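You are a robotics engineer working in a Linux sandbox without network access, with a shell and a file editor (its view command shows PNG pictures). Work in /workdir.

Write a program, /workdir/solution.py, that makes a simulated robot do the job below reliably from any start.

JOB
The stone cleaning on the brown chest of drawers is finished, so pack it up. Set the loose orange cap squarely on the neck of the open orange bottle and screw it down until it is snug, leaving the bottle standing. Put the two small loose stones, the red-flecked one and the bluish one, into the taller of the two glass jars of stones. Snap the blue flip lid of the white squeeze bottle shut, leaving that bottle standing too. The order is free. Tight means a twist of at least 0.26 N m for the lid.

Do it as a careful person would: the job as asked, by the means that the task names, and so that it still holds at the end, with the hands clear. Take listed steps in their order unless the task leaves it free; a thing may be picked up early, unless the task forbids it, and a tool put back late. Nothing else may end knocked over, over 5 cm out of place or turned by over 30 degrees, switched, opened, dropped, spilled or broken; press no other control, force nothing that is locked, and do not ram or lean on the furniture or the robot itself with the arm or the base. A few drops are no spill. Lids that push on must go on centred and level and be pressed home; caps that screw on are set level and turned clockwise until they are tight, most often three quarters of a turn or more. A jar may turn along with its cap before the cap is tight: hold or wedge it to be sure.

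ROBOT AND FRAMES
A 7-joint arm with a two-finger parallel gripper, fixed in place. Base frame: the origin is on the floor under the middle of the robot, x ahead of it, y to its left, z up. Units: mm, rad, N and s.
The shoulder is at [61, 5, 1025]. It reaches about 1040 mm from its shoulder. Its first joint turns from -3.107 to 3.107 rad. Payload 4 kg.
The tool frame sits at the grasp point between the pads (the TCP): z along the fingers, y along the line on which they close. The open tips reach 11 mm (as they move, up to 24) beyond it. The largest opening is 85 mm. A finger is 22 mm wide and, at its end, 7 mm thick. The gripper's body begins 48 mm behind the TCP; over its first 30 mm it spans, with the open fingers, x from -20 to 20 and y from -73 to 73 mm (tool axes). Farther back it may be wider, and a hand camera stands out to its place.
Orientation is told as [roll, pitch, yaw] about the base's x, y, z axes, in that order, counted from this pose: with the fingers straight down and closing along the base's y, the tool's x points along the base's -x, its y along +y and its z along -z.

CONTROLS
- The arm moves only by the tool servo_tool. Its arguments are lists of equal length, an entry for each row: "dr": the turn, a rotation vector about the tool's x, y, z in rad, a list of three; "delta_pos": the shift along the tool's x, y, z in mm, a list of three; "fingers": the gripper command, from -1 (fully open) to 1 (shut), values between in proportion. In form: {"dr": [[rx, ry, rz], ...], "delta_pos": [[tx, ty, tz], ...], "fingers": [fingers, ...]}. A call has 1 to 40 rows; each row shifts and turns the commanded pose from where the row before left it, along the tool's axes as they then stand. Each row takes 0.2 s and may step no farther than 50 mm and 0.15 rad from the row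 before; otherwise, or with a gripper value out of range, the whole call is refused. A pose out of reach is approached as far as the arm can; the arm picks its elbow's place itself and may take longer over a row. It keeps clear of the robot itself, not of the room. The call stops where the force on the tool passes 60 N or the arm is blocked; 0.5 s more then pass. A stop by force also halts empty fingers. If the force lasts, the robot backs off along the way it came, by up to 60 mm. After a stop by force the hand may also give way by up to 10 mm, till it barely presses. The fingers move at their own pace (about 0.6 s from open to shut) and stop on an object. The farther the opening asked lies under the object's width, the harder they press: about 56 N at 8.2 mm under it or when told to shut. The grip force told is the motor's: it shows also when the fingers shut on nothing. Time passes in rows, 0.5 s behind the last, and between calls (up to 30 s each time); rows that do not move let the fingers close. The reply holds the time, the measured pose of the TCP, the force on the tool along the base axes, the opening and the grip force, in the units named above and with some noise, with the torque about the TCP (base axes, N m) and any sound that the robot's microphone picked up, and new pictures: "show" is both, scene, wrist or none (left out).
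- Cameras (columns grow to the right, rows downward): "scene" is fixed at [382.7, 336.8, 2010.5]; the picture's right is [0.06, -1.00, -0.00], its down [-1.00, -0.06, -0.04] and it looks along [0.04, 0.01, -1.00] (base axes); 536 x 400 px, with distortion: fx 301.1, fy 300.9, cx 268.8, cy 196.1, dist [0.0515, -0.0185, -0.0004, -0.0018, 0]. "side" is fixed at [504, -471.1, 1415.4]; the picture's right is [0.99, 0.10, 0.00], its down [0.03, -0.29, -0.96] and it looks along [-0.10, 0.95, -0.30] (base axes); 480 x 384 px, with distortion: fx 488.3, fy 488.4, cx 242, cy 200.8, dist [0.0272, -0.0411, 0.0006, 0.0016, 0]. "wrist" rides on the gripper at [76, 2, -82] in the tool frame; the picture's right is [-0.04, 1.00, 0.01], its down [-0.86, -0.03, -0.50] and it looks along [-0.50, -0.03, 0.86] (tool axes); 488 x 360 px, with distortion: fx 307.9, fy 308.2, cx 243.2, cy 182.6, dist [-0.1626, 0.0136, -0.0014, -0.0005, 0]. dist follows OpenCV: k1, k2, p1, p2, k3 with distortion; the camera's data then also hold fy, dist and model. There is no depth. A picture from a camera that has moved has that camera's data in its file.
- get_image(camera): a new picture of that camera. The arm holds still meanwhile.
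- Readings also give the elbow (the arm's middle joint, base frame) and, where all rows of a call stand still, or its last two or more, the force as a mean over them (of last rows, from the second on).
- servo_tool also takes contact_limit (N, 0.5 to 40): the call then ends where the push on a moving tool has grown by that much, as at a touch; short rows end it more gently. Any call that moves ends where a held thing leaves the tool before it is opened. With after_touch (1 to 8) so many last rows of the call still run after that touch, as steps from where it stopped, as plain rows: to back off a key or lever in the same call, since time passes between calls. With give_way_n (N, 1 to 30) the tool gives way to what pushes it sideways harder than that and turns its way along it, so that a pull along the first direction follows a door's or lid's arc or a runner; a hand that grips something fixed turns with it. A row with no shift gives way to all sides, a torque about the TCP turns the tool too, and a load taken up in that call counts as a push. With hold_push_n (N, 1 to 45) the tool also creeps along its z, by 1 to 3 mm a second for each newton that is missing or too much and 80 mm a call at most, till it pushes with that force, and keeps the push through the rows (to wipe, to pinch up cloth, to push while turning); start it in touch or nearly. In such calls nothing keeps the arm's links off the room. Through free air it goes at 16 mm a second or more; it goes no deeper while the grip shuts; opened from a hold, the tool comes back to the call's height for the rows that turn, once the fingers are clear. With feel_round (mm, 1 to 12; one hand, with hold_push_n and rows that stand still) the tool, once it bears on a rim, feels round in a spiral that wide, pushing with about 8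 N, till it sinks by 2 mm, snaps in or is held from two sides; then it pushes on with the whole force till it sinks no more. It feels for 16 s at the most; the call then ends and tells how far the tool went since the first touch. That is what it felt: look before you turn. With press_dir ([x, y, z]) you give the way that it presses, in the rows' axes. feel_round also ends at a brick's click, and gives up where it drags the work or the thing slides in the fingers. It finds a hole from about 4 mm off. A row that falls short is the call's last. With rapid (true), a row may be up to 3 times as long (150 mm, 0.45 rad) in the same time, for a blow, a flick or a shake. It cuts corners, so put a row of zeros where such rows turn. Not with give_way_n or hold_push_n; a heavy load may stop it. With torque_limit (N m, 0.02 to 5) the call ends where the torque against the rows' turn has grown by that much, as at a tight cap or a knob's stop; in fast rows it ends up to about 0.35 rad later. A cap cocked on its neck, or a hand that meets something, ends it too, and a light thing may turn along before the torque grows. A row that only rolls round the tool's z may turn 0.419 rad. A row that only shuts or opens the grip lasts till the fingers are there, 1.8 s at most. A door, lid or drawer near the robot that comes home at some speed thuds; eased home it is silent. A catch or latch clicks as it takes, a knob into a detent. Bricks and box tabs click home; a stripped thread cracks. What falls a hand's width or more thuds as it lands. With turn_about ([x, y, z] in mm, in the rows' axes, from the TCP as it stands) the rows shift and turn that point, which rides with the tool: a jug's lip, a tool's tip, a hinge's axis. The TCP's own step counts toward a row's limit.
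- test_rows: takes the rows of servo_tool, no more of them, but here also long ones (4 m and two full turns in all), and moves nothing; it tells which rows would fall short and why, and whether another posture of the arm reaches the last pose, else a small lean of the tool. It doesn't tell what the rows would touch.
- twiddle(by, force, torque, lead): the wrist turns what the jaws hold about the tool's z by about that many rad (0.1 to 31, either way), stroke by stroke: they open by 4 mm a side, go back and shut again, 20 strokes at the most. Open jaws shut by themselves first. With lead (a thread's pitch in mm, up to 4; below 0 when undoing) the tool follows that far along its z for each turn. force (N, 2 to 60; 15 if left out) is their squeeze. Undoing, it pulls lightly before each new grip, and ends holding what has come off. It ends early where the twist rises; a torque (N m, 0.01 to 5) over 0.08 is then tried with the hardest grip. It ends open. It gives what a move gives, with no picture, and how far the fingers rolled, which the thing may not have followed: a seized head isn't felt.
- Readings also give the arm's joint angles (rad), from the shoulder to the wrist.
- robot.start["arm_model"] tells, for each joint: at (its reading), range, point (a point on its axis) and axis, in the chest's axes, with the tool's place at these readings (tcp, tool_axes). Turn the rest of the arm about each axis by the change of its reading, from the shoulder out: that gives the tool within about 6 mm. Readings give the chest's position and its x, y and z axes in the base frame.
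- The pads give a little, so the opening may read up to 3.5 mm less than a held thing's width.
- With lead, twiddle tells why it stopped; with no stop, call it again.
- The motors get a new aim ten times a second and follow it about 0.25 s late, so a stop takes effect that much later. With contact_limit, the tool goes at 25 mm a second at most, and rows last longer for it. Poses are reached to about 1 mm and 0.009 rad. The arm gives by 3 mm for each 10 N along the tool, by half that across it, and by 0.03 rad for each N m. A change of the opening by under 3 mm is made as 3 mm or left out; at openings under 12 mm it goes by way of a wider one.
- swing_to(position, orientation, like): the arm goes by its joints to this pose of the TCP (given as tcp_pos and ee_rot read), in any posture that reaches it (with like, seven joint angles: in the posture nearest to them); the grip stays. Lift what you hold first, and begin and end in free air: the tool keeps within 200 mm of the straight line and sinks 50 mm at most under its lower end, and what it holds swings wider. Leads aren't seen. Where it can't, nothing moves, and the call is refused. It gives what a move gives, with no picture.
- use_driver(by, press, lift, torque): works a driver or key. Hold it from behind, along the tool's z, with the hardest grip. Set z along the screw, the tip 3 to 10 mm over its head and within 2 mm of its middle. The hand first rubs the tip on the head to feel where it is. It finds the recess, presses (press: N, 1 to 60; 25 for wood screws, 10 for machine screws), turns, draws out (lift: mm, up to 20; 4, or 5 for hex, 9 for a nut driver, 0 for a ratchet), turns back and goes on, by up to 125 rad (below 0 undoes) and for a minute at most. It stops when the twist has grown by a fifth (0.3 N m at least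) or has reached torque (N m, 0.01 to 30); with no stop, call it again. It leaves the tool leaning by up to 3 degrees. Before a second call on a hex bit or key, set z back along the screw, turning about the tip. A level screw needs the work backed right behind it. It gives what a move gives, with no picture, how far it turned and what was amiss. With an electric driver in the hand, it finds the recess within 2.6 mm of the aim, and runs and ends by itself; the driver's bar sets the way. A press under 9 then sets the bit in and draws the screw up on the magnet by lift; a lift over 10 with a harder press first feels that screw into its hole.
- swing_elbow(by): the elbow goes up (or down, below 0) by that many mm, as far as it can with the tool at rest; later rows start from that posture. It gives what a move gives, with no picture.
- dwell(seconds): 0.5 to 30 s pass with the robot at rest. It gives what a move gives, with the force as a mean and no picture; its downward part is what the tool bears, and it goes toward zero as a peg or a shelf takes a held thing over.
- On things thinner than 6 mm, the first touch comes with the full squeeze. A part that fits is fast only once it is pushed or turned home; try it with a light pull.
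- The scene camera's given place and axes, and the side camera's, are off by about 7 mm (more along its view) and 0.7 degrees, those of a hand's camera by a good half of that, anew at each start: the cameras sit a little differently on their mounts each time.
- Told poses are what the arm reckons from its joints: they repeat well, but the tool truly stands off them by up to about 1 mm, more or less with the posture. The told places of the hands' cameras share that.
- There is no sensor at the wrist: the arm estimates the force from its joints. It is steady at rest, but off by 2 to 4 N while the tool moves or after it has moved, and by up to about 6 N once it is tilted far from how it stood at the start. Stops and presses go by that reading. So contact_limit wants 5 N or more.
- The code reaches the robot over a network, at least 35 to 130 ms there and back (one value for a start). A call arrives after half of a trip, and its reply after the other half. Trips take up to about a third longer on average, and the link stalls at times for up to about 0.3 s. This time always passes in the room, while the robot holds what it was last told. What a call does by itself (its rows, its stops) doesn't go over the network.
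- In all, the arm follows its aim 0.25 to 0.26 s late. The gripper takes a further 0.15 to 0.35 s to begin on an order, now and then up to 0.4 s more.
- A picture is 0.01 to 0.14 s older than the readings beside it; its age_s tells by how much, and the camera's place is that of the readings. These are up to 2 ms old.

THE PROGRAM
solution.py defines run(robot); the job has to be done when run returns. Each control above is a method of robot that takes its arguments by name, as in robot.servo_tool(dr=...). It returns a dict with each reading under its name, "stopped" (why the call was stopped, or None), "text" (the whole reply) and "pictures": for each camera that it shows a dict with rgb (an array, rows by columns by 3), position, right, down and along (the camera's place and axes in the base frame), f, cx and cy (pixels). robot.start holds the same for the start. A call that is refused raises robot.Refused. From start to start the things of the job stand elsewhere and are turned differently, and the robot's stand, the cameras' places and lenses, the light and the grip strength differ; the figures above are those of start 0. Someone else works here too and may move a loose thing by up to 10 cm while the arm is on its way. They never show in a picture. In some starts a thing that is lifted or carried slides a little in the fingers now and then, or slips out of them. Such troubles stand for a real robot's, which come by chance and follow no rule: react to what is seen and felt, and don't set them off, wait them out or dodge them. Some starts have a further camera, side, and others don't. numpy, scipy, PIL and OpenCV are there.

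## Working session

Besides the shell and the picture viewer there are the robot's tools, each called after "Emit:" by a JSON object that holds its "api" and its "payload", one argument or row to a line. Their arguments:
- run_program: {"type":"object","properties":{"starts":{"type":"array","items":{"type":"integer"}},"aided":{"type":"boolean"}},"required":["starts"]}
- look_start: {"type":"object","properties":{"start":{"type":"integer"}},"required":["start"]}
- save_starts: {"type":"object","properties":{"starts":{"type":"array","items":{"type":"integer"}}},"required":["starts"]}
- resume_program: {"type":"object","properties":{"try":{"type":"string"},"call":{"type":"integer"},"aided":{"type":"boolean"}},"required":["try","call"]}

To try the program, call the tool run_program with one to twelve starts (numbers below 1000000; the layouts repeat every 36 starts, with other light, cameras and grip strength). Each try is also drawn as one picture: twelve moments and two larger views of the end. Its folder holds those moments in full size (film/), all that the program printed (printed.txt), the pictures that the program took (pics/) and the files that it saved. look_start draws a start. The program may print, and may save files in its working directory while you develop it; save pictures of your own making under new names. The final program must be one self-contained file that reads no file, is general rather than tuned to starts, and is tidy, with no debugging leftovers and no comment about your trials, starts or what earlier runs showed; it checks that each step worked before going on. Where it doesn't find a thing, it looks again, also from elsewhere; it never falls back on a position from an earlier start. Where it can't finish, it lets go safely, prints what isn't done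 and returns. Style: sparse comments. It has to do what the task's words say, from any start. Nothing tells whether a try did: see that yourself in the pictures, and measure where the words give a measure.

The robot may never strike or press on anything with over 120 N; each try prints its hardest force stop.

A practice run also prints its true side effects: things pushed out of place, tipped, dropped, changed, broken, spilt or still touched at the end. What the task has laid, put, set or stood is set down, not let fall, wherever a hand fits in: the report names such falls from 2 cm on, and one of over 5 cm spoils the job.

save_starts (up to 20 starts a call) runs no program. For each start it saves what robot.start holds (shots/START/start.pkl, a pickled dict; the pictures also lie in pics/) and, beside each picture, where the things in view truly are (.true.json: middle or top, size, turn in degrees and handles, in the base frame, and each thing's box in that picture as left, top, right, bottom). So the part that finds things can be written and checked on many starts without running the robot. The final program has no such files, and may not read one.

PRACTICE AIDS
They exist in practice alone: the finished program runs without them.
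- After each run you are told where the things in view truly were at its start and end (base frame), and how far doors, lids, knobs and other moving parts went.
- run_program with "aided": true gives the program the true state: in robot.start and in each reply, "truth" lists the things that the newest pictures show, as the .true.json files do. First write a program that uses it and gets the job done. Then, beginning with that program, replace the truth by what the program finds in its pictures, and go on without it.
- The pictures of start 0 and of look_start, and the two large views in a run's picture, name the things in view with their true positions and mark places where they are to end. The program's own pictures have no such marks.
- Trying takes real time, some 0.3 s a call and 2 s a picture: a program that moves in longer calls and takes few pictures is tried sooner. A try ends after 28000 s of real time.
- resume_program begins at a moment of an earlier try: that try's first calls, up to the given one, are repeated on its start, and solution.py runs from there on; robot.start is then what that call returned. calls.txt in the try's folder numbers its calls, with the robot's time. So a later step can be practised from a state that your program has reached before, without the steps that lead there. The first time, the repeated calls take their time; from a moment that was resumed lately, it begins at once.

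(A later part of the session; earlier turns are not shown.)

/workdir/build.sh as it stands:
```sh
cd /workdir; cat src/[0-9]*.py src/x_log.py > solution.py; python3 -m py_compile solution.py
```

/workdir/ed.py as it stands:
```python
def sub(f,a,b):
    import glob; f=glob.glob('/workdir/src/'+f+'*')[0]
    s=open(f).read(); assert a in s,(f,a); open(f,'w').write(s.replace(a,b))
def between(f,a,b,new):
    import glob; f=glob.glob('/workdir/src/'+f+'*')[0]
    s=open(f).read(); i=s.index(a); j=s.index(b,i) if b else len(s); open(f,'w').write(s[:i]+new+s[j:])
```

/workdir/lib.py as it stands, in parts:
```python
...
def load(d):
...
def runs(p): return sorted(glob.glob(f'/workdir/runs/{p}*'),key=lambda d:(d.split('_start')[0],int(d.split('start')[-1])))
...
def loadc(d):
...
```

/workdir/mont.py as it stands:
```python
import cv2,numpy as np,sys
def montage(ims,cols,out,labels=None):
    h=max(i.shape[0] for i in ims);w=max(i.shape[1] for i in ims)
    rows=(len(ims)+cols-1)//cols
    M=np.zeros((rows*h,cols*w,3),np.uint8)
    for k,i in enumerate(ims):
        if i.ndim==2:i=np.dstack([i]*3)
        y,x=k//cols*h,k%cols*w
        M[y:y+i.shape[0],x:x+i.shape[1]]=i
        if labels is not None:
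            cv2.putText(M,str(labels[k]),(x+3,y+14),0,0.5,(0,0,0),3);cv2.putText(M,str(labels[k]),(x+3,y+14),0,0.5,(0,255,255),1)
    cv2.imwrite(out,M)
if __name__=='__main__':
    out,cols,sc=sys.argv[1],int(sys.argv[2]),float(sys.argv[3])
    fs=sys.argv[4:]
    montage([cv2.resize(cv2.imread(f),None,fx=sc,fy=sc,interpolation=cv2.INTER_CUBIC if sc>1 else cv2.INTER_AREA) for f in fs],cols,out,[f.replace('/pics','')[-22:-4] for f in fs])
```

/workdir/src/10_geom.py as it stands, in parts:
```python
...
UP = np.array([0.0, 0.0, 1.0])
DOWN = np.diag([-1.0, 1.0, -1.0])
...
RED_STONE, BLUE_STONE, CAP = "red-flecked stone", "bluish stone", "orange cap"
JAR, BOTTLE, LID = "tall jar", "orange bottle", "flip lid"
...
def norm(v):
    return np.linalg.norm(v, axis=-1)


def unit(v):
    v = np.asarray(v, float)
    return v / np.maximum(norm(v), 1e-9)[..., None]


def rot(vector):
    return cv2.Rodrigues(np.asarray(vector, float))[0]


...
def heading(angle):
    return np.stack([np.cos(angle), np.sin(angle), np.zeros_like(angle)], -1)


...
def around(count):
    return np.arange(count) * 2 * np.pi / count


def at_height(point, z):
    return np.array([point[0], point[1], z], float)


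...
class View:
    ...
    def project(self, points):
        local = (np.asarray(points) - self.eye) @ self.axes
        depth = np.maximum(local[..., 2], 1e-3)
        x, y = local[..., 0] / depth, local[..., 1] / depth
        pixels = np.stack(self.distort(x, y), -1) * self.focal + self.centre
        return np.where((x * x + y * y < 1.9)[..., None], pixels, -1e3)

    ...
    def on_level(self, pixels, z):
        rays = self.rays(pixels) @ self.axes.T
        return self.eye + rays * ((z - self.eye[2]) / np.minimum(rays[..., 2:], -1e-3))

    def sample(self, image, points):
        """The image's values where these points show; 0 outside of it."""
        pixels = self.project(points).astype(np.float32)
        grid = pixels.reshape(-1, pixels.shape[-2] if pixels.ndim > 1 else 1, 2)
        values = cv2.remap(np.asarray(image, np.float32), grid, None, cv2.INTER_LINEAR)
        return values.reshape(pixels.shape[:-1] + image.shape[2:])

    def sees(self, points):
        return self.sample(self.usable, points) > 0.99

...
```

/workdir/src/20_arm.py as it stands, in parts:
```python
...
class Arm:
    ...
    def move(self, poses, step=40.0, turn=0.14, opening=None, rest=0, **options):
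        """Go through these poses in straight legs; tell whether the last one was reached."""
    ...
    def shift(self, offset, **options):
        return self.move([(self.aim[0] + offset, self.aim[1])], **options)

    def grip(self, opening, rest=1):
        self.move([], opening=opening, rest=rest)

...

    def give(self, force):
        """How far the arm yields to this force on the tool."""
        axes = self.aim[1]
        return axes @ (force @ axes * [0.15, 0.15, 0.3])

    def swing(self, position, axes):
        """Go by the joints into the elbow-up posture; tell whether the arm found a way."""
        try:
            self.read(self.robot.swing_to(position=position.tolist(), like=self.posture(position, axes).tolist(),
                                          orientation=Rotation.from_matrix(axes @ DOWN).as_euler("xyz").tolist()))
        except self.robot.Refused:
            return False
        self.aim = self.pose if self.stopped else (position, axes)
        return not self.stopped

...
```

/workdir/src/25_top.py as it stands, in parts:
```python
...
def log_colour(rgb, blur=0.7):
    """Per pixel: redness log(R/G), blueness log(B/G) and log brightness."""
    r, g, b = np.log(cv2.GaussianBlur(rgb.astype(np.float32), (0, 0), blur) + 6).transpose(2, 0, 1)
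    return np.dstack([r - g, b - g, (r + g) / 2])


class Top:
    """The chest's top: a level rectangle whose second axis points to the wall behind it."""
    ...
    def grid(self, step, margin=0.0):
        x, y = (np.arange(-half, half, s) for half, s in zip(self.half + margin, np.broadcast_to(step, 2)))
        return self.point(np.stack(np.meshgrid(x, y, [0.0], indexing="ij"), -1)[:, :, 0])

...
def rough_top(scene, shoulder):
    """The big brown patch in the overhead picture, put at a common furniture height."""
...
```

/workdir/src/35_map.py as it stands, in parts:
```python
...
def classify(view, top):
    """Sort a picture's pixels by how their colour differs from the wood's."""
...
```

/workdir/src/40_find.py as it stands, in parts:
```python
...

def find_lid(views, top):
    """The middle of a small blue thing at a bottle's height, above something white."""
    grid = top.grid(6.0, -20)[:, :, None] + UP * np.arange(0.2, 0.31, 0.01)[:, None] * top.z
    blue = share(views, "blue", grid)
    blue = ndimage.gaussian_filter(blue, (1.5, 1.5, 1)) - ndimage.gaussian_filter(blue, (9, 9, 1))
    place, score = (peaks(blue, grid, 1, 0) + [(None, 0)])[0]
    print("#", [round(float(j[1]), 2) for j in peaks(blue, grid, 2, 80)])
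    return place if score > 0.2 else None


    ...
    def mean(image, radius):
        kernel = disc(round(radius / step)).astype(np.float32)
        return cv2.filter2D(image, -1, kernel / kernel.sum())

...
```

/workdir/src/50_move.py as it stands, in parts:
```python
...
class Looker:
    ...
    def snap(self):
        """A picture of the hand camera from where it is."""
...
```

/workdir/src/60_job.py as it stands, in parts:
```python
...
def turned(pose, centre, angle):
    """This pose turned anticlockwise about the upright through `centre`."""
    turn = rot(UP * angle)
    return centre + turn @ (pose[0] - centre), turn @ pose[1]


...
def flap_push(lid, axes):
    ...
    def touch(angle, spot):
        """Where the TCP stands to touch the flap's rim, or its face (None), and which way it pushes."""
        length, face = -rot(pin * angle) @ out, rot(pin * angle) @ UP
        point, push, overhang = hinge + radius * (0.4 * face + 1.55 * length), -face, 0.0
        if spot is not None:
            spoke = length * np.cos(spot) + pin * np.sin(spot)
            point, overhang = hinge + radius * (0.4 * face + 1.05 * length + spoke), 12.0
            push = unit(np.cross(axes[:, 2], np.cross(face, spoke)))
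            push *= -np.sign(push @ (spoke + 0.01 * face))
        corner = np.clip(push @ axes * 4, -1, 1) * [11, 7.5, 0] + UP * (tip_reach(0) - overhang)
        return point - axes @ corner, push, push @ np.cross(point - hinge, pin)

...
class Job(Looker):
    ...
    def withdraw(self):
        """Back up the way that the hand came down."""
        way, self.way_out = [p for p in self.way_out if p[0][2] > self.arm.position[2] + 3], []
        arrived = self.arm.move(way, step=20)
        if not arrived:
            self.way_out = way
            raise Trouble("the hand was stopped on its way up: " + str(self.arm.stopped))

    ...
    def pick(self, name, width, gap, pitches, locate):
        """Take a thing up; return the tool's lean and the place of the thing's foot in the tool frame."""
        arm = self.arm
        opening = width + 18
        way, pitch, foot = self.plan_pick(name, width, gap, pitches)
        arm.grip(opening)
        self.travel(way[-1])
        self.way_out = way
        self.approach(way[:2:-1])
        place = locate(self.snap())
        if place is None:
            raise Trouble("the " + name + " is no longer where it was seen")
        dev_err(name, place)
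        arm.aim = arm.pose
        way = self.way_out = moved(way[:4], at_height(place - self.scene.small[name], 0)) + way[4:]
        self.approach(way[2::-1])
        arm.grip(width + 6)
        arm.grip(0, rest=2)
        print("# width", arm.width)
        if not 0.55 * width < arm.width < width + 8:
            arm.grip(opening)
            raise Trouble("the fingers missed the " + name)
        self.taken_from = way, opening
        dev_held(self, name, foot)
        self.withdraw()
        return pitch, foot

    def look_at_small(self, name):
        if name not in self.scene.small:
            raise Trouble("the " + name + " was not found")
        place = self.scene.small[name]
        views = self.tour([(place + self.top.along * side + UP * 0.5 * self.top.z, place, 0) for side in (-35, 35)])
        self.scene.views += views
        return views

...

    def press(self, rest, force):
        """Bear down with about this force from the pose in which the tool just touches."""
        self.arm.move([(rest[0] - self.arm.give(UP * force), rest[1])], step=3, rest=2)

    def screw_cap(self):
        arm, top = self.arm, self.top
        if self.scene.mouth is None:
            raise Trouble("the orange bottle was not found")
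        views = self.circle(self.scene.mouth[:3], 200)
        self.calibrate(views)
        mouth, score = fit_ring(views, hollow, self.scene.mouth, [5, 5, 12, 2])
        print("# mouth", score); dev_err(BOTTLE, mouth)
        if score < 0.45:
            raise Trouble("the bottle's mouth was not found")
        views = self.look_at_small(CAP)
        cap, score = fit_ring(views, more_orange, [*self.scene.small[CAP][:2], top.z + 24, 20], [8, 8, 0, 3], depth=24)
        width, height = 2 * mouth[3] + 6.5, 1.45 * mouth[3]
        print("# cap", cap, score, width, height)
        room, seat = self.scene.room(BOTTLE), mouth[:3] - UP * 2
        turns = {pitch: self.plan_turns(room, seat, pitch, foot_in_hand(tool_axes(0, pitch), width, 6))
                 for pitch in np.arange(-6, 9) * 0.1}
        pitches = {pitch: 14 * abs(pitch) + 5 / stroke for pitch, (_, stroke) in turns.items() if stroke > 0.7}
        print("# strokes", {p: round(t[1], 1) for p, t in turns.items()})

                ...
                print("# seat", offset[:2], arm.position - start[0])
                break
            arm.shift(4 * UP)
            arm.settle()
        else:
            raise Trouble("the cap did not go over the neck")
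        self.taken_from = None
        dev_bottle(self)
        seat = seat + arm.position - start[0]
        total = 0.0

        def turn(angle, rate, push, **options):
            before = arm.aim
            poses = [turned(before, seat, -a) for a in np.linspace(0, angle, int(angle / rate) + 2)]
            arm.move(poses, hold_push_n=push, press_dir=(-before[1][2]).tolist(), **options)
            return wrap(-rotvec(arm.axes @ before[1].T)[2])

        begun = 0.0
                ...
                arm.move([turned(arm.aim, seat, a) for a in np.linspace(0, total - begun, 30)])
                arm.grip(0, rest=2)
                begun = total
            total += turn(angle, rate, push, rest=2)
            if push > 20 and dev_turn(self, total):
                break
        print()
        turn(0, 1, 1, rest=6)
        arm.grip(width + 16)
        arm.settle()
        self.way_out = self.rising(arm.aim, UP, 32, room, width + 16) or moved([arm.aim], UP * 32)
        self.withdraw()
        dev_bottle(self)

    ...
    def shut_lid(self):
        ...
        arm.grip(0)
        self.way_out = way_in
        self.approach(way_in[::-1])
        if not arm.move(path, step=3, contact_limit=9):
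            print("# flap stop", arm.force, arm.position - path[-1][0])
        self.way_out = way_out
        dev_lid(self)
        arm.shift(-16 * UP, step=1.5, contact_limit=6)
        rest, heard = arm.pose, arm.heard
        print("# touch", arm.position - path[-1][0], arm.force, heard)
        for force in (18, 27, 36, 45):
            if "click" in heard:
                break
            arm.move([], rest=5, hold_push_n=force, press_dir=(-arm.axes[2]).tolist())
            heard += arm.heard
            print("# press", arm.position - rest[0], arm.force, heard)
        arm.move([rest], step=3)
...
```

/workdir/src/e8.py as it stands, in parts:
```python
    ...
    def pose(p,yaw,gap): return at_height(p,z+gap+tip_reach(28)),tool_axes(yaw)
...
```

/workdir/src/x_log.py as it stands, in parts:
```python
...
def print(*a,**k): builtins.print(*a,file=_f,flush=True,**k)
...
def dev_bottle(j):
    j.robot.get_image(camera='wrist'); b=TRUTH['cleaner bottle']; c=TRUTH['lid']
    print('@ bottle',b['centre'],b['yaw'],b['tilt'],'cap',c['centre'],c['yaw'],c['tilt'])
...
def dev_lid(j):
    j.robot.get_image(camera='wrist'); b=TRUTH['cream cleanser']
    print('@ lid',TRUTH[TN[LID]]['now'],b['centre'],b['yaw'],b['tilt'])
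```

View /workdir/v/a.png

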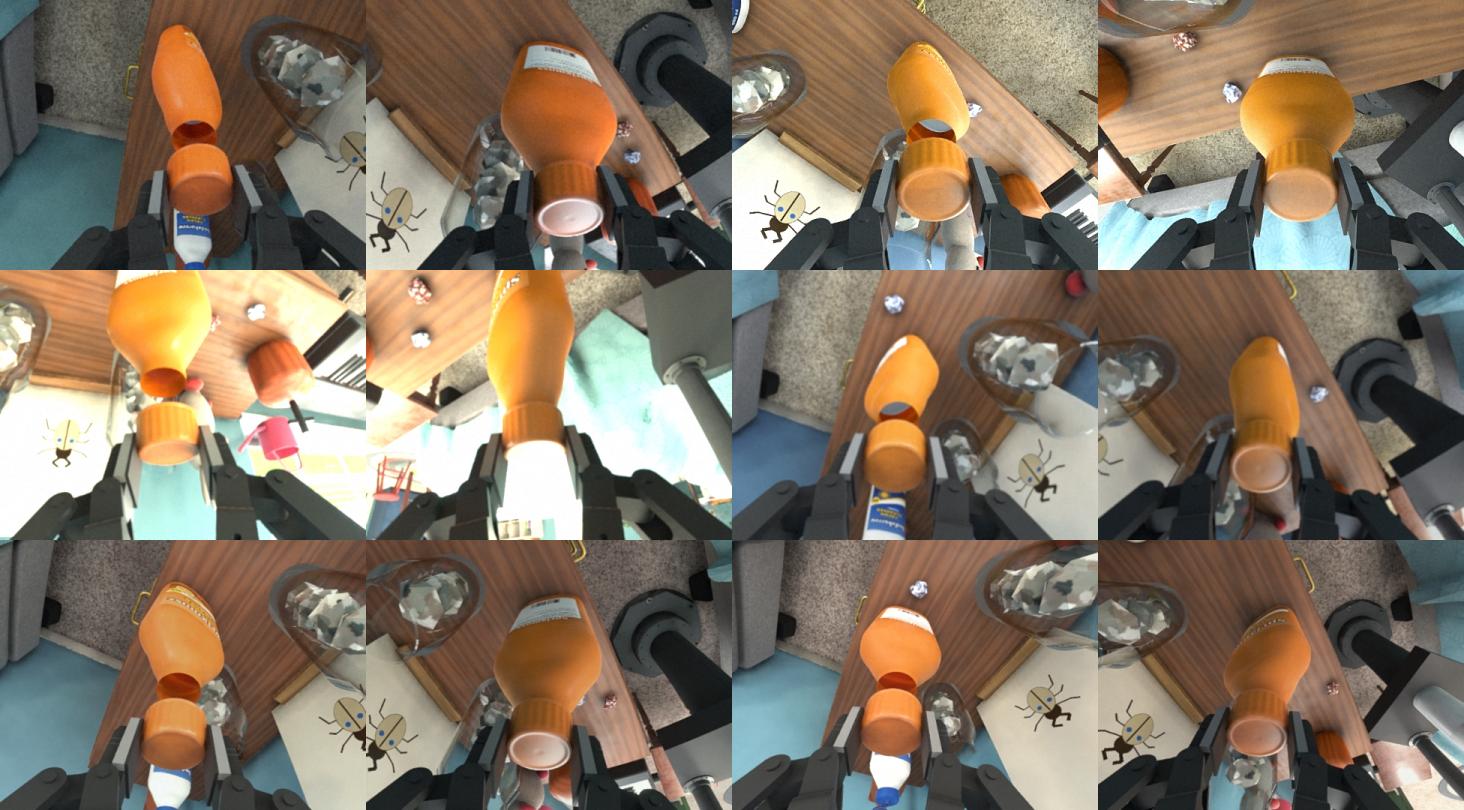

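```bash
cd /workdir && cat > t22.py <<'E'
from lib import *
D=[]
for d in runs('017')[1:]+runs('016'):
    arm,V,S,T=loadc(d); W=[]
    for v in V:
        b=v.T.get('cleaner bottle')
        if v.tag==CAP and b and norm(v.eye-b['centre'])<420 and v.sees(np.array(b['centre'])):
            v.col=log_colour(v.rgb); W.append((v,at_height(b['centre'],b['foot_top_z'][0]),b['size'][2],rot(UP*np.radians(b['yaw'])))); v.T=None
    D+=W[::max(1,len(W)//10)]; print(T['cleaner bottle']['size'],end=' ')
print(len(D))
H=np.array([0,.03,.1,.2,.35,.5,.6,.68,.74,.8,.85,.88,.93])
x=np.array([[.17,.19,.195,.195,.185,.175,.18,.19,.18,.15,.11,.08,.068],[.1,.115,.12,.12,.115,.11,.11,.115,.11,.1,.085,.075,.068]])
h=np.r_[-.002,np.linspace(0,.93,48)]; t=around(120)
def score(x,n,gap):
    a,b=[np.interp(h,np.r_[-.002,H],np.r_[r[0]-.02,r]) for r in x]; r=(np.abs(np.cos(t))**n+np.abs(np.sin(t))**n)**(-1/n)
    P=np.stack([a[:,None]*r*np.cos(t),b[:,None]*r*np.sin(t),h[:,None]+0*t],-1); N=unit(np.cross(np.gradient(P,axis=1),np.gradient(P,axis=0))); s=0
    for v,f,k,R in D:
        c=np.sum(N*unit((v.eye-f)@R/k-P),-1); m=(np.abs(c)<=np.abs(np.roll(c,1,1)))&(np.abs(c)<np.abs(np.roll(c,-1,1)))&(np.abs(c)<.1); m[1]|=(c[2]>0)&(np.arange(120)%4==0)
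        p,nn=f+k*P[m]@R.T,N[m]@R.T; e=v.sample(v.col,p+nn*gap)-v.sample(v.col,p-nn*gap)
        s+=np.mean(np.tanh(norm(e)/.6)*v.sees(p))
    return s/len(D)
for v,*_ in D: v.usable=v.usable.astype(np.float32)
n=2.2
for gap,st in ((4,.008),(3,.005),(2,.003),(1.2,.002)):
    best=score(x,n,gap)
    for rep in range(2):
        for i in np.ndindex(x.shape):
            for sg in (1,-1):
                y=x.copy(); y[i]+=sg*st; s=score(y,n,gap)
                if s>best: best,x=s,y; break
        n=max((n,n+.1,n-.1),key=lambda n:score(x,n,gap)); best=score(x,n,gap)
    print(gap,round(best,3),n)
np.set_printoptions(precision=3); print(H); print(x)
E
time python3 t22.py
```

```text
[94.0, 58.0, 234.0] [107.0, 66.0, 266.0] [93.0, 57.0, 231.0] [95.0, 59.0, 237.0] [93.0, 58.0, 232.0] [103.0, 64.0, 257.0] [104.0, 64.0, 258.0] [95.0, 59.0, 238.0] [94.0, 58.0, 234.0] 133
4 0.683 2.4000000000000004
3 0.663 2.5000000000000004
2 0.602 2.5000000000000004
1.2 0.486 2.5000000000000004
[0.   0.03 0.1  0.2  0.35 0.5  0.6  0.68 0.74 0.8  0.85 0.88 0.93]
[[0.17  0.2   0.203 0.202 0.202 0.203 0.204 0.188 0.166 0.161 0.099 0.046 0.063]
 [0.111 0.123 0.127 0.13  0.13  0.124 0.124 0.12  0.103 0.09  0.079 0.072 0.063]]
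real	0m38.076s
user	0m44.969s
sys	0m1.046s
```

```bash
cd /workdir && python3 - <<'E'
from ed import *
sub('40','def find_lid(','''def bottle_surface(height):
    """Points and normals of an oval bottle with round shoulders, its long side along x."""
    levels, spokes = np.r_[0, np.linspace(0.005, 0.86, 40)], heading(around(120))
    spokes /= np.sum(np.abs(spokes) ** 2.5, 1, keepdims=True) ** 0.4
    taper = np.interp(levels, [0, 0.005, 0.03, 0.66, 0.73, 0.8, 0.94], [0.3, 0.1, 0, 0, 0.1, 0.32, 1])[:, None, None]
    points = height * (spokes * ((1 - taper) * [0.215, 0.134, 0] + taper * 0.072) + UP * levels[:, None, None])
    return points, unit(np.cross(np.gradient(points, axis=1), np.gradient(points, axis=0)))


def bottle_yaw(views, top, mouth, yaws):
    """Which of these bearings of the bottle's long side puts its outline best on the pictures' edges."""
    foot = at_height(mouth, top.z)
    points, normals = bottle_surface(mouth[2] - top.z)
    scores = np.zeros(len(yaws))
    for view in views:
        image = np.dstack([view.tint, view.usable])
        for i, yaw in enumerate(yaws):
            turn = rot(UP * yaw)
            facing = np.sum(normals * ((view.eye - foot) @ turn - points), -1) > 0
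            outline = facing & ~(np.roll(facing, 1, 1) & np.roll(facing, -1, 1) & np.roll(facing, 1, 0))
            places, outward = foot + points[outline] @ turn.T, normals[outline] @ turn.T
            for gap in (2.0, 4.0):
                inner, outer = (view.sample(image, places + outward * side) for side in (-gap, gap))
                scores[i] += np.mean(np.tanh(norm((inner - outer)[:, :3]) / 0.6) * inner[:, 3] * outer[:, 3])
    return yaws[np.argmax(ndimage.gaussian_filter1d(scores, 0.04 / abs(yaws[1] - yaws[0])))]


def find_lid(''')
E
cat > t22.py <<'E'
from lib import *
for d in runs('017')[1:]+runs('016'):
    arm,V,S,T=loadc(d); b=T['cleaner bottle']; top=rough_top(S[0],arm.shoulder); z=b['foot_top_z'][0]
    top=Top(S[0].on_level(S[0].project(top.grid(10.).reshape(-1,3)),z),z,arm.shoulder)
    W=[v for v in V if v.tag==CAP and norm(v.pose[0]-at_height(b['centre'],b['foot_top_z'][1]))<70 and v.width<46]; s=[]; t=time.time()
    for v in W:
        classify(v,top); b=v.T['cleaner bottle']; y=np.radians(b['yaw'])
        s.append(int(np.degrees(bottle_yaw([v],top,at_height(v.T['lid']['centre'],z+.937*b['size'][2]),y+np.arange(-.7,.7,.02))-y).round()))
    C=[v for v in V if v.tag==CAP][:4]; [classify(v,top) for v in C]; b=C[-1].T['cleaner bottle']; y=np.radians(b['yaw'])
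    print(d[-2:],s,int(np.degrees(bottle_yaw(C,top,at_height(b['centre'],z+.937*b['size'][2]),y+np.arange(-1.57,1.57,.02))-y).round()),'%.2fs'%((time.time()-t)/len(W)))
E
python3 t22.py
```

```text
t1 [0, 0, -1, 0, -2, -2, -5, 2, 0, 5, 2, 3] -1 0.06s
t2 [0, 0, -1, 1, -1, 0, -1, -1, -1, -1, 1, 2, 2, 2] 1 0.06s
t7 [2, 2, 6, 5, 3, 1, 0, 0, -1, -7, -2, -5, -6] 1 0.05s
t8 [-2, -2, -1, -1, -3, -3, -2, -1, 1, 1, 2, 2, 3] -1 0.06s
14 [0, 0, -2, 1, 1, 0, 1, 1, 0, 0, 0, 0, 0] -1 0.05s
16 [3, 3, 2, 0, 0, 1, 0, -2, 0, -1, -2, -1, -2] -1 0.05s
19 [0, 0, 1, 0, -2, -2, -2, -1, -1, 0, 1, 2, 0, 1] -1 0.05s
t5 [0, 0, 3, -16, -1, 3, 2, 2, 1, 1, 1, -1, 1, 2] -1 0.05s
10 [-1, -1, -2, -10, 0, 2, 2, 1, 1, 1, 1, 1, 1, 0] -2 0.05s
```

```bash
cd /workdir && cat > t20.py <<'E'
from lib import *
for d in sys.argv[1:]:
    L=pickle.load(open('runs/'+d+'/log.pkl','rb')); s=d[-10:]+' '; foot=None; T={}; tg=None
    for n,tag,k,o in L:
        for t in o.get('truth') or []: T[t['name']]=t
        if 'tcp_pos' not in o: continue
        A=Rotation.from_euler('xyz',o['ee_rot']).as_matrix()@DOWN; p=np.array(o['tcp_pos'])
        if 'hold_push_n' in k and tag==CAP:
            if foot is None: c=np.array(T['lid']['centre']); foot=(c-p0)@A0
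            s+='%d:%d(%.1f,%.1f,%.1f)t%.1f '%(np.degrees(o['ee_rot'][2]),o['ft_force'][2],*(p+A@foot-c),np.degrees(np.arccos(-A[2,2])))
        p0,A0=p,A
        if tag==LID and o['grip_width']<5 and d.endswith('t1'): print(p,o['ft_force'],A[:,2]*10,A[:,0]*10,T['cream cleanser']['centre'],T['cream cleanser']['tilt'])
    print(s); print(T['cream cleanser'])
E
python3 t20.py 017_start1 017_start7; grep '# lid' runs/017_start1/out.txt
```

```text
[ 878.8  282.6 1057.7] [-1.5, 0.4, -0.3] [ 5.5  5.5 -6.2] [ 8.2 -2.4  5.2] [849.0, 341.0, 846.0] 0
[900.  304.7 972.4] [-2.2, 0.1, 0.5] [ 5.5  5.5 -6.2] [ 8.2 -2.4  5.2] [849.0, 341.0, 846.0] 0
[835.9 331.7 977. ] [-0.9, 1.0, 1.7] [ 5.5  5.5 -6.2] [ 8.2 -2.4  5.2] [849.0, 341.0, 846.0] 0
[835.9 332.2 973.5] [-2.6, 1.3, 3.5] [ 5.6  5.6 -6.2] [ 8.2 -2.4  5.2] [849.0, 341.0, 846.0] 0
[836.8 332.2 972. ] [-3.9, -0.6, 14.8] [ 5.7  5.6 -6. ] [ 8.1 -2.5  5.3] [849.0, 342.0, 846.0] 0
[838.  332.1 971.3] [-4.5, -0.2, 25.3] [ 5.7  5.7 -5.9] [ 8.  -2.6  5.4] [850.0, 342.0, 846.0] 1
[840.9 332.2 973. ] [-3.2, 0.0, 5.7] [ 5.9  5.7 -5.7] [ 7.9 -2.6  5.5] [852.0, 342.0, 847.0] 2
[844.2 332.7 971.5] [-3.9, -1.1, 26.8] [ 6.1  5.8 -5.4] [ 7.7 -2.7  5.7] [854.0, 342.0, 847.0] 3
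[838.7 332.4 971.4] [-5.3, 0.0, 25.4] [ 5.8  5.6 -5.9] [ 8.  -2.5  5.4] [851.0, 342.0, 846.0] 1
[ 813.6  310.6 1028.3] [-1.4, 0.5, 0.5] [ 5.5  5.5 -6.3] [ 8.2 -2.4  5.2] [840.0, 340.0, 847.0] 5
017_start1 -30:11(0.4,0.2,-0.6)t11.8 -76:12(0.8,0.2,-1.0)t11.4 -122:11(0.9,-0.3,-1.5)t11.0 -168:12(0.6,-0.6,-2.1)t11.0 146:11(0.3,-0.4,-2.6)t11.4 140:35(1.3,-1.2,-15.8)t11.7 134:42(1.5,-1.4,-24.6)t11.4 129:44(2.2,-1.8,-25.1)t11.3 123:43(2.1,-2.1,-25.3)t11.8 117:45(2.0,-2.5,-25.6)t12.0 112:44(1.5,-2.1,-26.2)t12.2 106:44(1.0,-1.6,-26.6)t12.4 101:46(0.2,-1.0,-27.1)t12.4 95:43(0.0,1.6,-27.4)t12.5 94:0(0.4,0.7,-26.0)t11.5 
{'name': 'cream cleanser', 'centre': [849.0, 342.0, 846.0], 'size': [72.0, 41.0, 185.0], 'yaw': -93.0, 'tilt': 1, 'foot_top_z': [753.0, 940.0]}
017_start7 -15:13(-0.5,0.1,-0.3)t28.6 -61:12(-0.8,0.1,-0.8)t28.6 -107:12(-0.9,0.5,-1.3)t28.5 -152:11(-0.9,0.8,-1.8)t28.6 161:12(-0.5,0.8,-2.2)t28.5 155:43(-0.4,0.8,-2.4)t28.6 149:45(-0.3,1.0,-2.4)t28.7 144:44(-0.3,1.0,-2.5)t28.7 138:45(0.0,1.2,-2.5)t28.8 132:44(0.3,1.3,-2.6)t28.8 127:45(0.5,1.5,-2.7)t28.9 121:45(0.8,1.8,-2.6)t29.0 116:45(-0.2,2.3,-2.9)t29.2 110:44(0.7,5.0,-2.8)t29.4 103:45(4.0,5.5,-3.0)t29.5 104:1(1.3,3.7,-2.4)t29.4 
{'name': 'cream cleanser', 'centre': [411.0, 74.0, 842.0], 'size': [75.0, 43.0, 192.0], 'yaw': -174.0, 'tilt': 0, 'foot_top_z': [746.0, 938.0]}
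# lid [848.88 341.65 940.47  17.57  -0.06   2.14] 0.9440117724533387
```

```bash
cd /workdir
python3 - <<'E'
from ed import *
between('20','    def give(','    def swing(','''    def bear_down(self, force, sink=np.inf):
        """From a touch, push down or ease off to this force without drifting aside; end early at a click or a slip."""
        start = self.position + 24 * self.axes[:, 2]
        for _ in range(24):
            lack = force - self.force[2]
            drift = self.position + 24 * self.axes[:, 2] - start
            if abs(lack) < 2 or drift[2] < -sink:
                break
            if not self.shift(-at_height(drift, np.clip(0.4 * lack, -9, 4)), step=3) or "click" in self.heard:
                break

''')
between('60','    def press(self, rest','    def screw_cap','')
between('60',"        seat = seat + arm.position - start[0]\n","        arm.grip(width + 16)",'''        used = 0.0

        def wind(angle, rate=0.14, lead=0.0, **options):
            nonlocal used
            centre = arm.aim[0] + arm.aim[1] @ foot
            stops = np.linspace(0, angle, int(abs(angle) / rate) + 2)[1:]
            arm.move([turned((arm.aim[0] - UP * lead * a, arm.aim[1]), centre, -a) for a in stops], turn=rate, **options)
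            used += angle

        def twist(angle, push, **options):
            if not -0.01 < used + angle < stroke:
                arm.bear_down(1)
                arm.grip(width + 14)
                wind(stroke * (angle < 0) - used)
                arm.grip(0, rest=2)
            arm.bear_down(push, 1.5)
            wind(angle, lead=0.64, **options)

        def lag():
            place = at_height(arm.position + arm.axes @ foot, mouth[2])
            return yaw - bottle_yaw([self.snap()], top, place, yaw + np.arange(-0.8, 0.5, 0.02))

        lags = []
        for _ in range(26):
            twist(0.3, 10)
            lags.append(lag())
            if lags[-1] > 0.16:
                break
        print("# lags", len(lags), np.degrees(lags).round().astype(int))
        twist(-lags[-1] - 0.1, 1)
        print("# back", np.degrees(lag()))
        dev_bottle(self)
        z0 = arm.position[2]
        note = []
        for push in (1, 15, 28):
            m = []
            for i in range(21):
                twist(0.3, push)
                m.append(arm.moment[2])
            note.append("P%d: %.2f+-%.2f z%.1f" % (push, np.mean(m), np.std(m), arm.position[2] - z0))
        m = []
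        for i in range(21):
            twist(-0.3, 1)
            m.append(arm.moment[2])
        print("# spin", *note, "back %.2f" % np.mean(m), "G", arm.reply["gripper_force"])
        dev_bottle(self)
        z0 = arm.position[2]
        note = []
        for push in range(20, 60, 6):
            arm.bear_down(push, 1.5)
            note.append("%d:%.1f" % (arm.force[2], z0 - arm.position[2]))
            if z0 - arm.position[2] > 3:
                break
        print("# slip", *note)
        arm.bear_down(1)
''')
sub('60','''        views = self.look_at_small(CAP)
''','''        yaw = bottle_yaw(views, top, mouth, np.arange(-0.2, 3.4, 0.02))
        views = self.look_at_small(CAP)
''')
between('60','''        rest, heard = arm.pose, arm.heard''','''        self.withdraw()
        dev_lid(self)''','''        rest = arm.pose
        if "click" not in arm.heard:
            arm.bear_down(53, 8)
        heard = arm.heard
        print("# press", arm.position - rest[0], arm.aim[0] - rest[0], arm.force, heard)
        arm.move([rest], step=3)
''')
sub('60','1.55 * length','1.7 * length')
E
sh build.sh; python3 - <<'E'
import pickle,numpy as np
L=pickle.load(open('/workdir/runs/017_start0/log.pkl','rb'))
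for i,(n,tag,k,o) in enumerate(L):
    if o['stopped'] and 'blocked' in o['stopped']:
        for e in L[i-3:i+3]: print(e[0],len(e[2].get('dr',[])),e[3].get('tcp_pos'),e[3].get('joint angles'),e[3].get('ft_force'))
E
```

```text
servo_tool 1 [608.2, 504.7, 1202.1] [0.787, 0.771, 0.049, 0.356, 0.044, 1.442, 0.098] [0.2, 2.6, 1.4]
servo_tool 4 [697.1, 425.5, 1200.8] [0.642, 0.749, 0.094, 0.452, 0.003, 1.295, -0.19] [1.6, 3.1, 1.9]
servo_tool 1 [697.5, 425.0, 1200.9] [0.644, 0.747, 0.096, 0.456, 0.007, 1.293, -0.188] [1.2, 3.3, 2.5]
servo_tool 15 [300.6, 353.4, 1173.1] [1.731, 0.339, 0.372, 1.354, 0.654, 1.67, -1.686] [0.2, 3.0, 0.8]
servo_tool 1 [301.0, 353.6, 1172.8] [1.73, 0.339, 0.372, 1.353, 0.654, 1.67, -1.684] [0.0, 3.1, 0.7]
servo_tool 1 [301.0, 353.6, 1172.8] [1.73, 0.339, 0.372, 1.353, 0.654, 1.67, -1.684] [-0.1, 3.1, 0.7]
```

Emit:
{"api": "run_program", "payload": {
  "starts": [1,8,11,3,17],
  "aided": true
}}

```text
start 1: the program ran to its end; ended at 599 s after 386 calls; force stops 0; side effects: floor cleaner was pushed out of place; picture: runs/018_start1/film.png
truly, at the start (base frame, mm): cleaner bottle middle [545.0, 262.0, 871.0], turned -147.0 degrees; jasper stone middle [394.0, 250.0, 764.0], turned -73.0 degrees; tall jar middle [504.0, 398.0, 864.0], turned -75.0 degrees; sodalite stone middle [333.0, 268.0, 763.0], turned -21.0 degrees; cream cleanser flip lid middle [880.0, 340.0, 953.0], turned to 125.2 degrees (shut 0.0, open 150.0); field stone middle [502.0, 398.0, 902.0], turned 47.0 degrees; field stone middle [507.0, 396.0, 876.0], turned 82.0 degrees; field stone middle [503.0, 400.0, 850.0], turned -5.0 degrees; wooden urn middle [253.0, 340.0, 841.0], turned -93.0 degrees; sock rabbit middle [284.0, 455.0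, 870.0], turned -38.0 degrees; field stone middle [506.0, 393.0, 823.0], turned -67.0 degrees; field stone middle [505.0, 397.0, 797.0], turned -79.0 degrees
truly, at the end (base frame, mm): cleaner bottle middle [552.0, 255.0, 871.0], turned -84.0 degrees; jasper stone middle [487.0, 361.0, 767.0], turned -27.0 degrees; tall jar middle [504.0, 398.0, 864.0], turned -75.0 degrees; sodalite stone middle [505.0, 409.0, 925.0], turned 59.0 degrees; cream cleanser flip lid middle [849.0, 342.0, 945.0], turned to 6.0 degrees (shut 0.0, open 150.0); cream cleanser middle [849.0, 342.0, 846.0], turned -94.0 degrees; field stone middle [769.0, 446.0, 850.0], turned 153.0 degrees; field stone middle [768.0, 445.0, 823.0], turned -73.0 degrees; short jar middle [767.0, 445.0, 834.0], turned -95.0 degrees; lid middle [552.0, 255.0, 979.0], turned -3.0 degrees; field stone middle [766.0, 443.0, 797.0], turned 105.0 degrees; field stone middle [765.0, 445.0, 770.0], turned -69.0 degrees; baseball glove middle [1021.0, 385.0, 824.0], turned -93.0 degrees; model car middle [858.0, 492.0, 765.0], turned -93.0 degrees; field stone middle [502.0, 399.0, 902.0], turned 47.0 degrees; field stone middle [508.0, 397.0, 876.0], turned 81.0 degrees
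truly, parts that move: cream cleanser flip lid turns from 0 (shut) to 150 (open) degrees: 125.2 at the start, 4.2 to 125.2 on the way, 6 at the end; piano key a sharp seven slides from 0 (shut) to 9 (open) mm: -0 at the start, -0 to -0 on the way, -0 at the end; piano key c eight slides from 0 (shut) to 9 (open) mm: -0 at the start, -0 to -0 on the way, -0 at the end; piano key b seven slides from 0 (shut) to 9 (open) mm: -0 at the start, -0 to -0 on the way, -0 at the end; piano key g sharp seven slides from 0 (shut) to 9 (open) mm: -0 at the start, -0 to -0 on the way, -0 at the end; corner chest top drawer slides from 0 (shut) to 283 (open) mm: 0 at the start, 0 to 0 on the way, 0 at the end

start 8: the program ran to its end; ended at 594 s after 375 calls; force stops 0; side effects: none; picture: runs/018_start8/film.png
truly, at the start (base frame, mm): cleaner bottle middle [550.0, 304.0, 875.0], turned 158.0 degrees; jasper stone middle [352.0, 359.0, 766.0], turned -14.0 degrees; tall jar middle [482.0, 440.0, 868.0], turned -92.0 degrees; sodalite stone middle [467.0, 262.0, 766.0], turned 84.0 degrees; cream cleanser flip lid middle [874.0, 363.0, 976.0], turned to 104.6 degrees (shut 0.0, open 150.0)
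truly, at the end (base frame, mm): cleaner bottle middle [549.0, 301.0, 875.0], turned 159.0 degrees; jasper stone middle [518.0, 456.0, 770.0], turned 116.0 degrees; tall jar middle [482.0, 440.0, 868.0], turned -92.0 degrees; sodalite stone middle [483.0, 438.0, 930.0], turned -161.0 degrees; cream cleanser flip lid middle [846.0, 365.0, 961.0], turned to -0.0 degrees (shut 0.0, open 150.0); cream cleanser middle [846.0, 365.0, 856.0], turned -94.0 degrees; field stone middle [670.0, 453.0, 854.0], turned 153.0 degrees; lid middle [549.0, 301.0, 985.0], turned 163.0 degrees; field stone middle [669.0, 451.0, 827.0], turned -74.0 degrees; short jar middle [668.0, 451.0, 837.0], turned -95.0 degrees; field stone middle [667.0, 450.0, 800.0], turned 105.0 degrees; mounted sketch middle [632.0, 561.0, 893.0], turned -7.0 degrees; baseball glove middle [1021.0, 409.0, 828.0], turned -94.0 degrees; field stone middle [666.0, 452.0, 773.0], turned -69.0 degrees; model car middle [856.0, 517.0, 768.0], turned -94.0 degrees; field stone middle [480.0, 440.0, 907.0], turned 30.0 degrees
truly, parts that move: cream cleanser flip lid turns from 0 (shut) to 150 (open) degrees: 104.6 at the start, -0 to 104.6 on the way, -0 at the end; corner chest top drawer slides from 0 (shut) to 287 (open) mm: 0 at the start, 0 to 0 on the way, 0 at the end

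start 11: the program ran to its end; ended at 827 s after 632 calls; force stops 0; side effects: none; picture: runs/018_start11/film.png
truly, at the start (base frame, mm): cleaner bottle middle [406.0, -624.0, 892.0], turned 8.0 degrees; jasper stone middle [238.0, -575.0, 782.0], turned -122.0 degrees; tall jar middle [382.0, -501.0, 886.0], turned 174.0 degrees; sodalite stone middle [351.0, -371.0, 782.0], turned 111.0 degrees; cream cleanser flip lid middle [247.0, -856.0, 974.0], turned to 123.7 degrees (shut 0.0, open 150.0); sock rabbit middle [489.0, -320.0, 901.0], turned -115.0 degrees; field stone middle [383.0, -499.0, 925.0], turned -64.0 degrees; wooden urn middle [329.0, -242.0, 868.0], turned 175.0 degrees; field stone middle [379.0, -503.0, 898.0], turned -28.0 degrees; field stone middle [384.0, -501.0, 871.0], turned -115.0 degrees; field stone middle [376.0, -501.0, 844.0], turned -177.0 degrees
truly, at the end (base frame, mm): cleaner bottle middle [423.0, -627.0, 892.0], turned 26.0 degrees; jasper stone middle [421.0, -513.0, 879.0], turned -93.0 degrees; tall jar middle [382.0, -501.0, 886.0], turned 174.0 degrees; sodalite stone middle [411.0, -470.0, 787.0], turned 140.0 degrees; cream cleanser flip lid middle [256.0, -826.0, 966.0], turned to 5.9 degrees (shut 0.0, open 150.0); cream cleanser middle [256.0, -826.0, 866.0], turned 163.0 degrees; field stone middle [356.0, -730.0, 871.0], turned 14.0 degrees; lid middle [423.0, -626.0, 1007.0], turned -36.0 degrees; field stone middle [355.0, -728.0, 844.0], turned 147.0 degrees; short jar middle [357.0, -727.0, 854.0], turned 125.0 degrees; field stone middle [356.0, -725.0, 817.0], turned -35.0 degrees; field stone middle [358.0, -727.0, 789.0], turned 151.0 degrees; field stone middle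 [380.0, -499.0, 925.0], turned -65.0 degrees; baseball glove middle [358.0, -1033.0, 845.0], turned 175.0 degrees; field stone middle [378.0, -503.0, 898.0], turned -28.0 degrees; model car middle [472.0, -870.0, 788.0], turned 175.0 degrees
truly, parts that move: cream cleanser flip lid turns from 0 (shut) to 150 (open) degrees: 123.7 at the start, 4.1 to 123.7 on the way, 5.9 at the end; piano key a sharp seven slides from 0 (shut) to 10 (open) mm: -0 at the start, -0 to -0 on the way, -0 at the end; piano key c eight slides from 0 (shut) to 10 (open) mm: -0 at the start, -0 to -0 on the way, -0 at the end; piano key g sharp seven slides from 0 (shut) to 10 (open) mm: -0 at the start, -0 to -0 on the way, -0 at the end; piano key b seven slides from 0 (shut) to 10 (open) mm: -0 at the start, -0 to -0 on the way, -0 at the end; piano key f sharp seven slides from 0 (shut) to 10 (open) mm: -0 at the start, -0 to -0 on the way, -0 at the end; corner chest top drawer slides from 0 (shut) to 291 (open) mm: 0 at the start, 0 to 0 on the way, 0 at the end

start 3: the program ran to its end; ended at 566 s after 379 calls; force stops 0; side effects: none; picture: runs/018_start3/film.png
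truly, at the start (base frame, mm): cleaner bottle middle [494.0, 334.0, 871.0], turned -142.0 degrees; jasper stone middle [97.0, 291.0, 765.0], turned -171.0 degrees; tall jar middle [330.0, 487.0, 864.0], turned -93.0 degrees; sodalite stone middle [316.0, 323.0, 764.0], turned -142.0 degrees; cream cleanser flip lid middle [739.0, 474.0, 950.0], turned to 137.1 degrees (shut 0.0, open 150.0); field stone middle [328.0, 488.0, 902.0], turned 28.0 degrees; field stone middle [333.0, 485.0, 876.0], turned 64.0 degrees; wooden urn middle [147.0, 378.0, 845.0], turned -106.0 degrees; field stone middle [330.0, 490.0, 850.0], turned -23.0 degrees; field stone middle [330.0, 482.0, 824.0], turned -85.0 degrees; sock rabbit middle [121.0, 522.0, 881.0], turned 11.0 degrees
truly, at the end (base frame, mm): cleaner bottle middle [496.0, 334.0, 871.0], turned -121.0 degrees; jasper stone middle [97.0, 291.0, 765.0], turned -171.0 degrees; tall jar middle [330.0, 487.0, 864.0], turned -93.0 degrees; sodalite stone middle [362.0, 459.0, 822.0], turned -122.0 degrees; cream cleanser flip lid middle [705.0, 471.0, 943.0], turned to -0.0 degrees (shut 0.0, open 150.0); lid middle [496.0, 334.0, 981.0], turned -63.0 degrees; cream cleanser middle [706.0, 471.0, 847.0], turned -84.0 degrees; field stone middle [606.0, 560.0, 850.0], turned 105.0 degrees; field stone middle [605.0, 559.0, 824.0], turned -122.0 degrees; short jar middle [604.0, 561.0, 834.0], turned -143.0 degrees; field stone middle [602.0, 560.0, 798.0], turned 57.0 degrees; baseball glove middle [867.0, 542.0, 827.0], turned -84.0 degrees; field stone middle [603.0, 562.0, 772.0], turned -117.0 degrees; model car middle [690.0, 619.0, 766.0], turned -84.0 degrees; mounted sketch middle [417.0, 610.0, 894.0], turned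 2.0 degrees; field stone middle [328.0, 489.0, 902.0], turned 28.0 degrees
truly, parts that move: cream cleanser flip lid turns from 0 (shut) to 150 (open) degrees: 137.1 at the start, -0 to 137.1 on the way, -0 at the end; corner chest top drawer slides from 0 (shut) to 280 (open) mm: 0 at the start, 0 to 0 on the way, 0 at the end; piano key c eight slides from 0 (shut) to 9 (open) mm: -0 at the start, -0 to -0 on the way, -0 at the end; piano key b seven slides from 0 (shut) to 9 (open) mm: -0 at the start, -0 to -0 on the way, -0 at the end; piano key a sharp seven slides from 0 (shut) to 9 (open) mm: -0 at the start, -0 to -0 on the way, -0 at the end; piano key a seven slides from 0 (shut) to 9 (open) mm: -0 at the start, -0 to -0 on the way, -0 at the end; piano key g sharp seven slides from 0 (shut) to 9 (open) mm: -0 at the start, -0 to -0 on the way, -0 at the end

start 17: the program ran to its end; ended at 607 s after 371 calls; force stops 0; side effects: none; picture: runs/018_start17/film.png
truly, at the start (base frame, mm): cleaner bottle middle [272.0, -502.0, 892.0], turned 107.0 degrees; jasper stone middle [260.0, -413.0, 783.0], turned -144.0 degrees; tall jar middle [418.0, -416.0, 886.0], turned 171.0 degrees; sodalite stone middle [261.0, -143.0, 783.0], turned -60.0 degrees; cream cleanser flip lid middle [351.0, -792.0, 994.0], turned to 110.0 degrees (shut 0.0, open 150.0); field stone middle [419.0, -415.0, 925.0], turned -68.0 degrees; field stone middle [415.0, -418.0, 898.0], turned -32.0 degrees; field stone middle [421.0, -416.0, 871.0], turned -119.0 degrees; sock rabbit middle [487.0, -167.0, 899.0], turned -74.0 degrees; wooden urn middle [365.0, -171.0, 869.0], turned 175.0 degrees; field stone middle [413.0, -416.0, 844.0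], turned 179.0 degrees; field stone middle [417.0, -417.0, 817.0], turned 167.0 degrees; field stone middle [419.0, -417.0, 790.0], turned 33.0 degrees
truly, at the end (base frame, mm): cleaner bottle middle [266.0, -507.0, 892.0], turned 124.0 degrees; jasper stone middle [442.0, -446.0, 785.0], turned 29.0 degrees; tall jar middle [418.0, -416.0, 886.0], turned 171.0 degrees; sodalite stone middle [418.0, -414.0, 948.0], turned 23.0 degrees; cream cleanser flip lid middle [353.0, -762.0, 980.0], turned to -0.0 degrees (shut 0.0, open 150.0); cream cleanser middle [353.0, -762.0, 874.0], turned 177.0 degrees; lid middle [266.0, -507.0, 1003.0], turned -130.0 degrees; field stone middle [418.0, -572.0, 871.0], turned 19.0 degrees; field stone middle [417.0, -570.0, 844.0], turned 152.0 degrees; short jar middle [418.0, -569.0, 855.0], turned 131.0 degrees; field stone middle [418.0, -567.0, 817.0], turned -29.0 degrees; baseball glove middle [398.0, -938.0, 847.0], turned 177.0 degrees; field stone middle [419.0, -569.0, 790.0], turned 157.0 degrees; mounted sketch middle [559.0, -555.0, 919.0], turned -88.0 degrees; model car middle [506.0, -772.0, 788.0], turned 177.0 degrees; field stone middle [419.0, -414.0, 925.0], turned -68.0 degrees
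truly, parts that move: cream cleanser flip lid turns from 0 (shut) to 150 (open) degrees: 110 at the start, -0 to 110 on the way, -0 at the end; piano key a sharp seven slides from 0 (shut) to 10 (open) mm: -0 at the start, -0 to -0 on the way, -0 at the end; piano key c eight slides from 0 (shut) to 10 (open) mm: -0 at the start, -0 to -0 on the way, -0 at the end; piano key g sharp seven slides from 0 (shut) to 10 (open) mm: -0 at the start, -0 to -0 on the way, -0 at the end; piano key b seven slides from 0 (shut) to 10 (open) mm: -0 at the start, -0 to -0 on the way, -0 at the end; piano key f sharp seven slides from 0 (shut) to 10 (open) mm: -0 at the start, -0 to -0 on the way, -0 at the end; piano key a seven slides from 0 (shut) to 10 (open) mm: -0 at the start, -0 to -0 on the way, -0 at the end; corner chest top drawer slides from 0 (shut) to 289 (open) mm: 0 at the start, 0 to 0 on the way, 0 at the end
```

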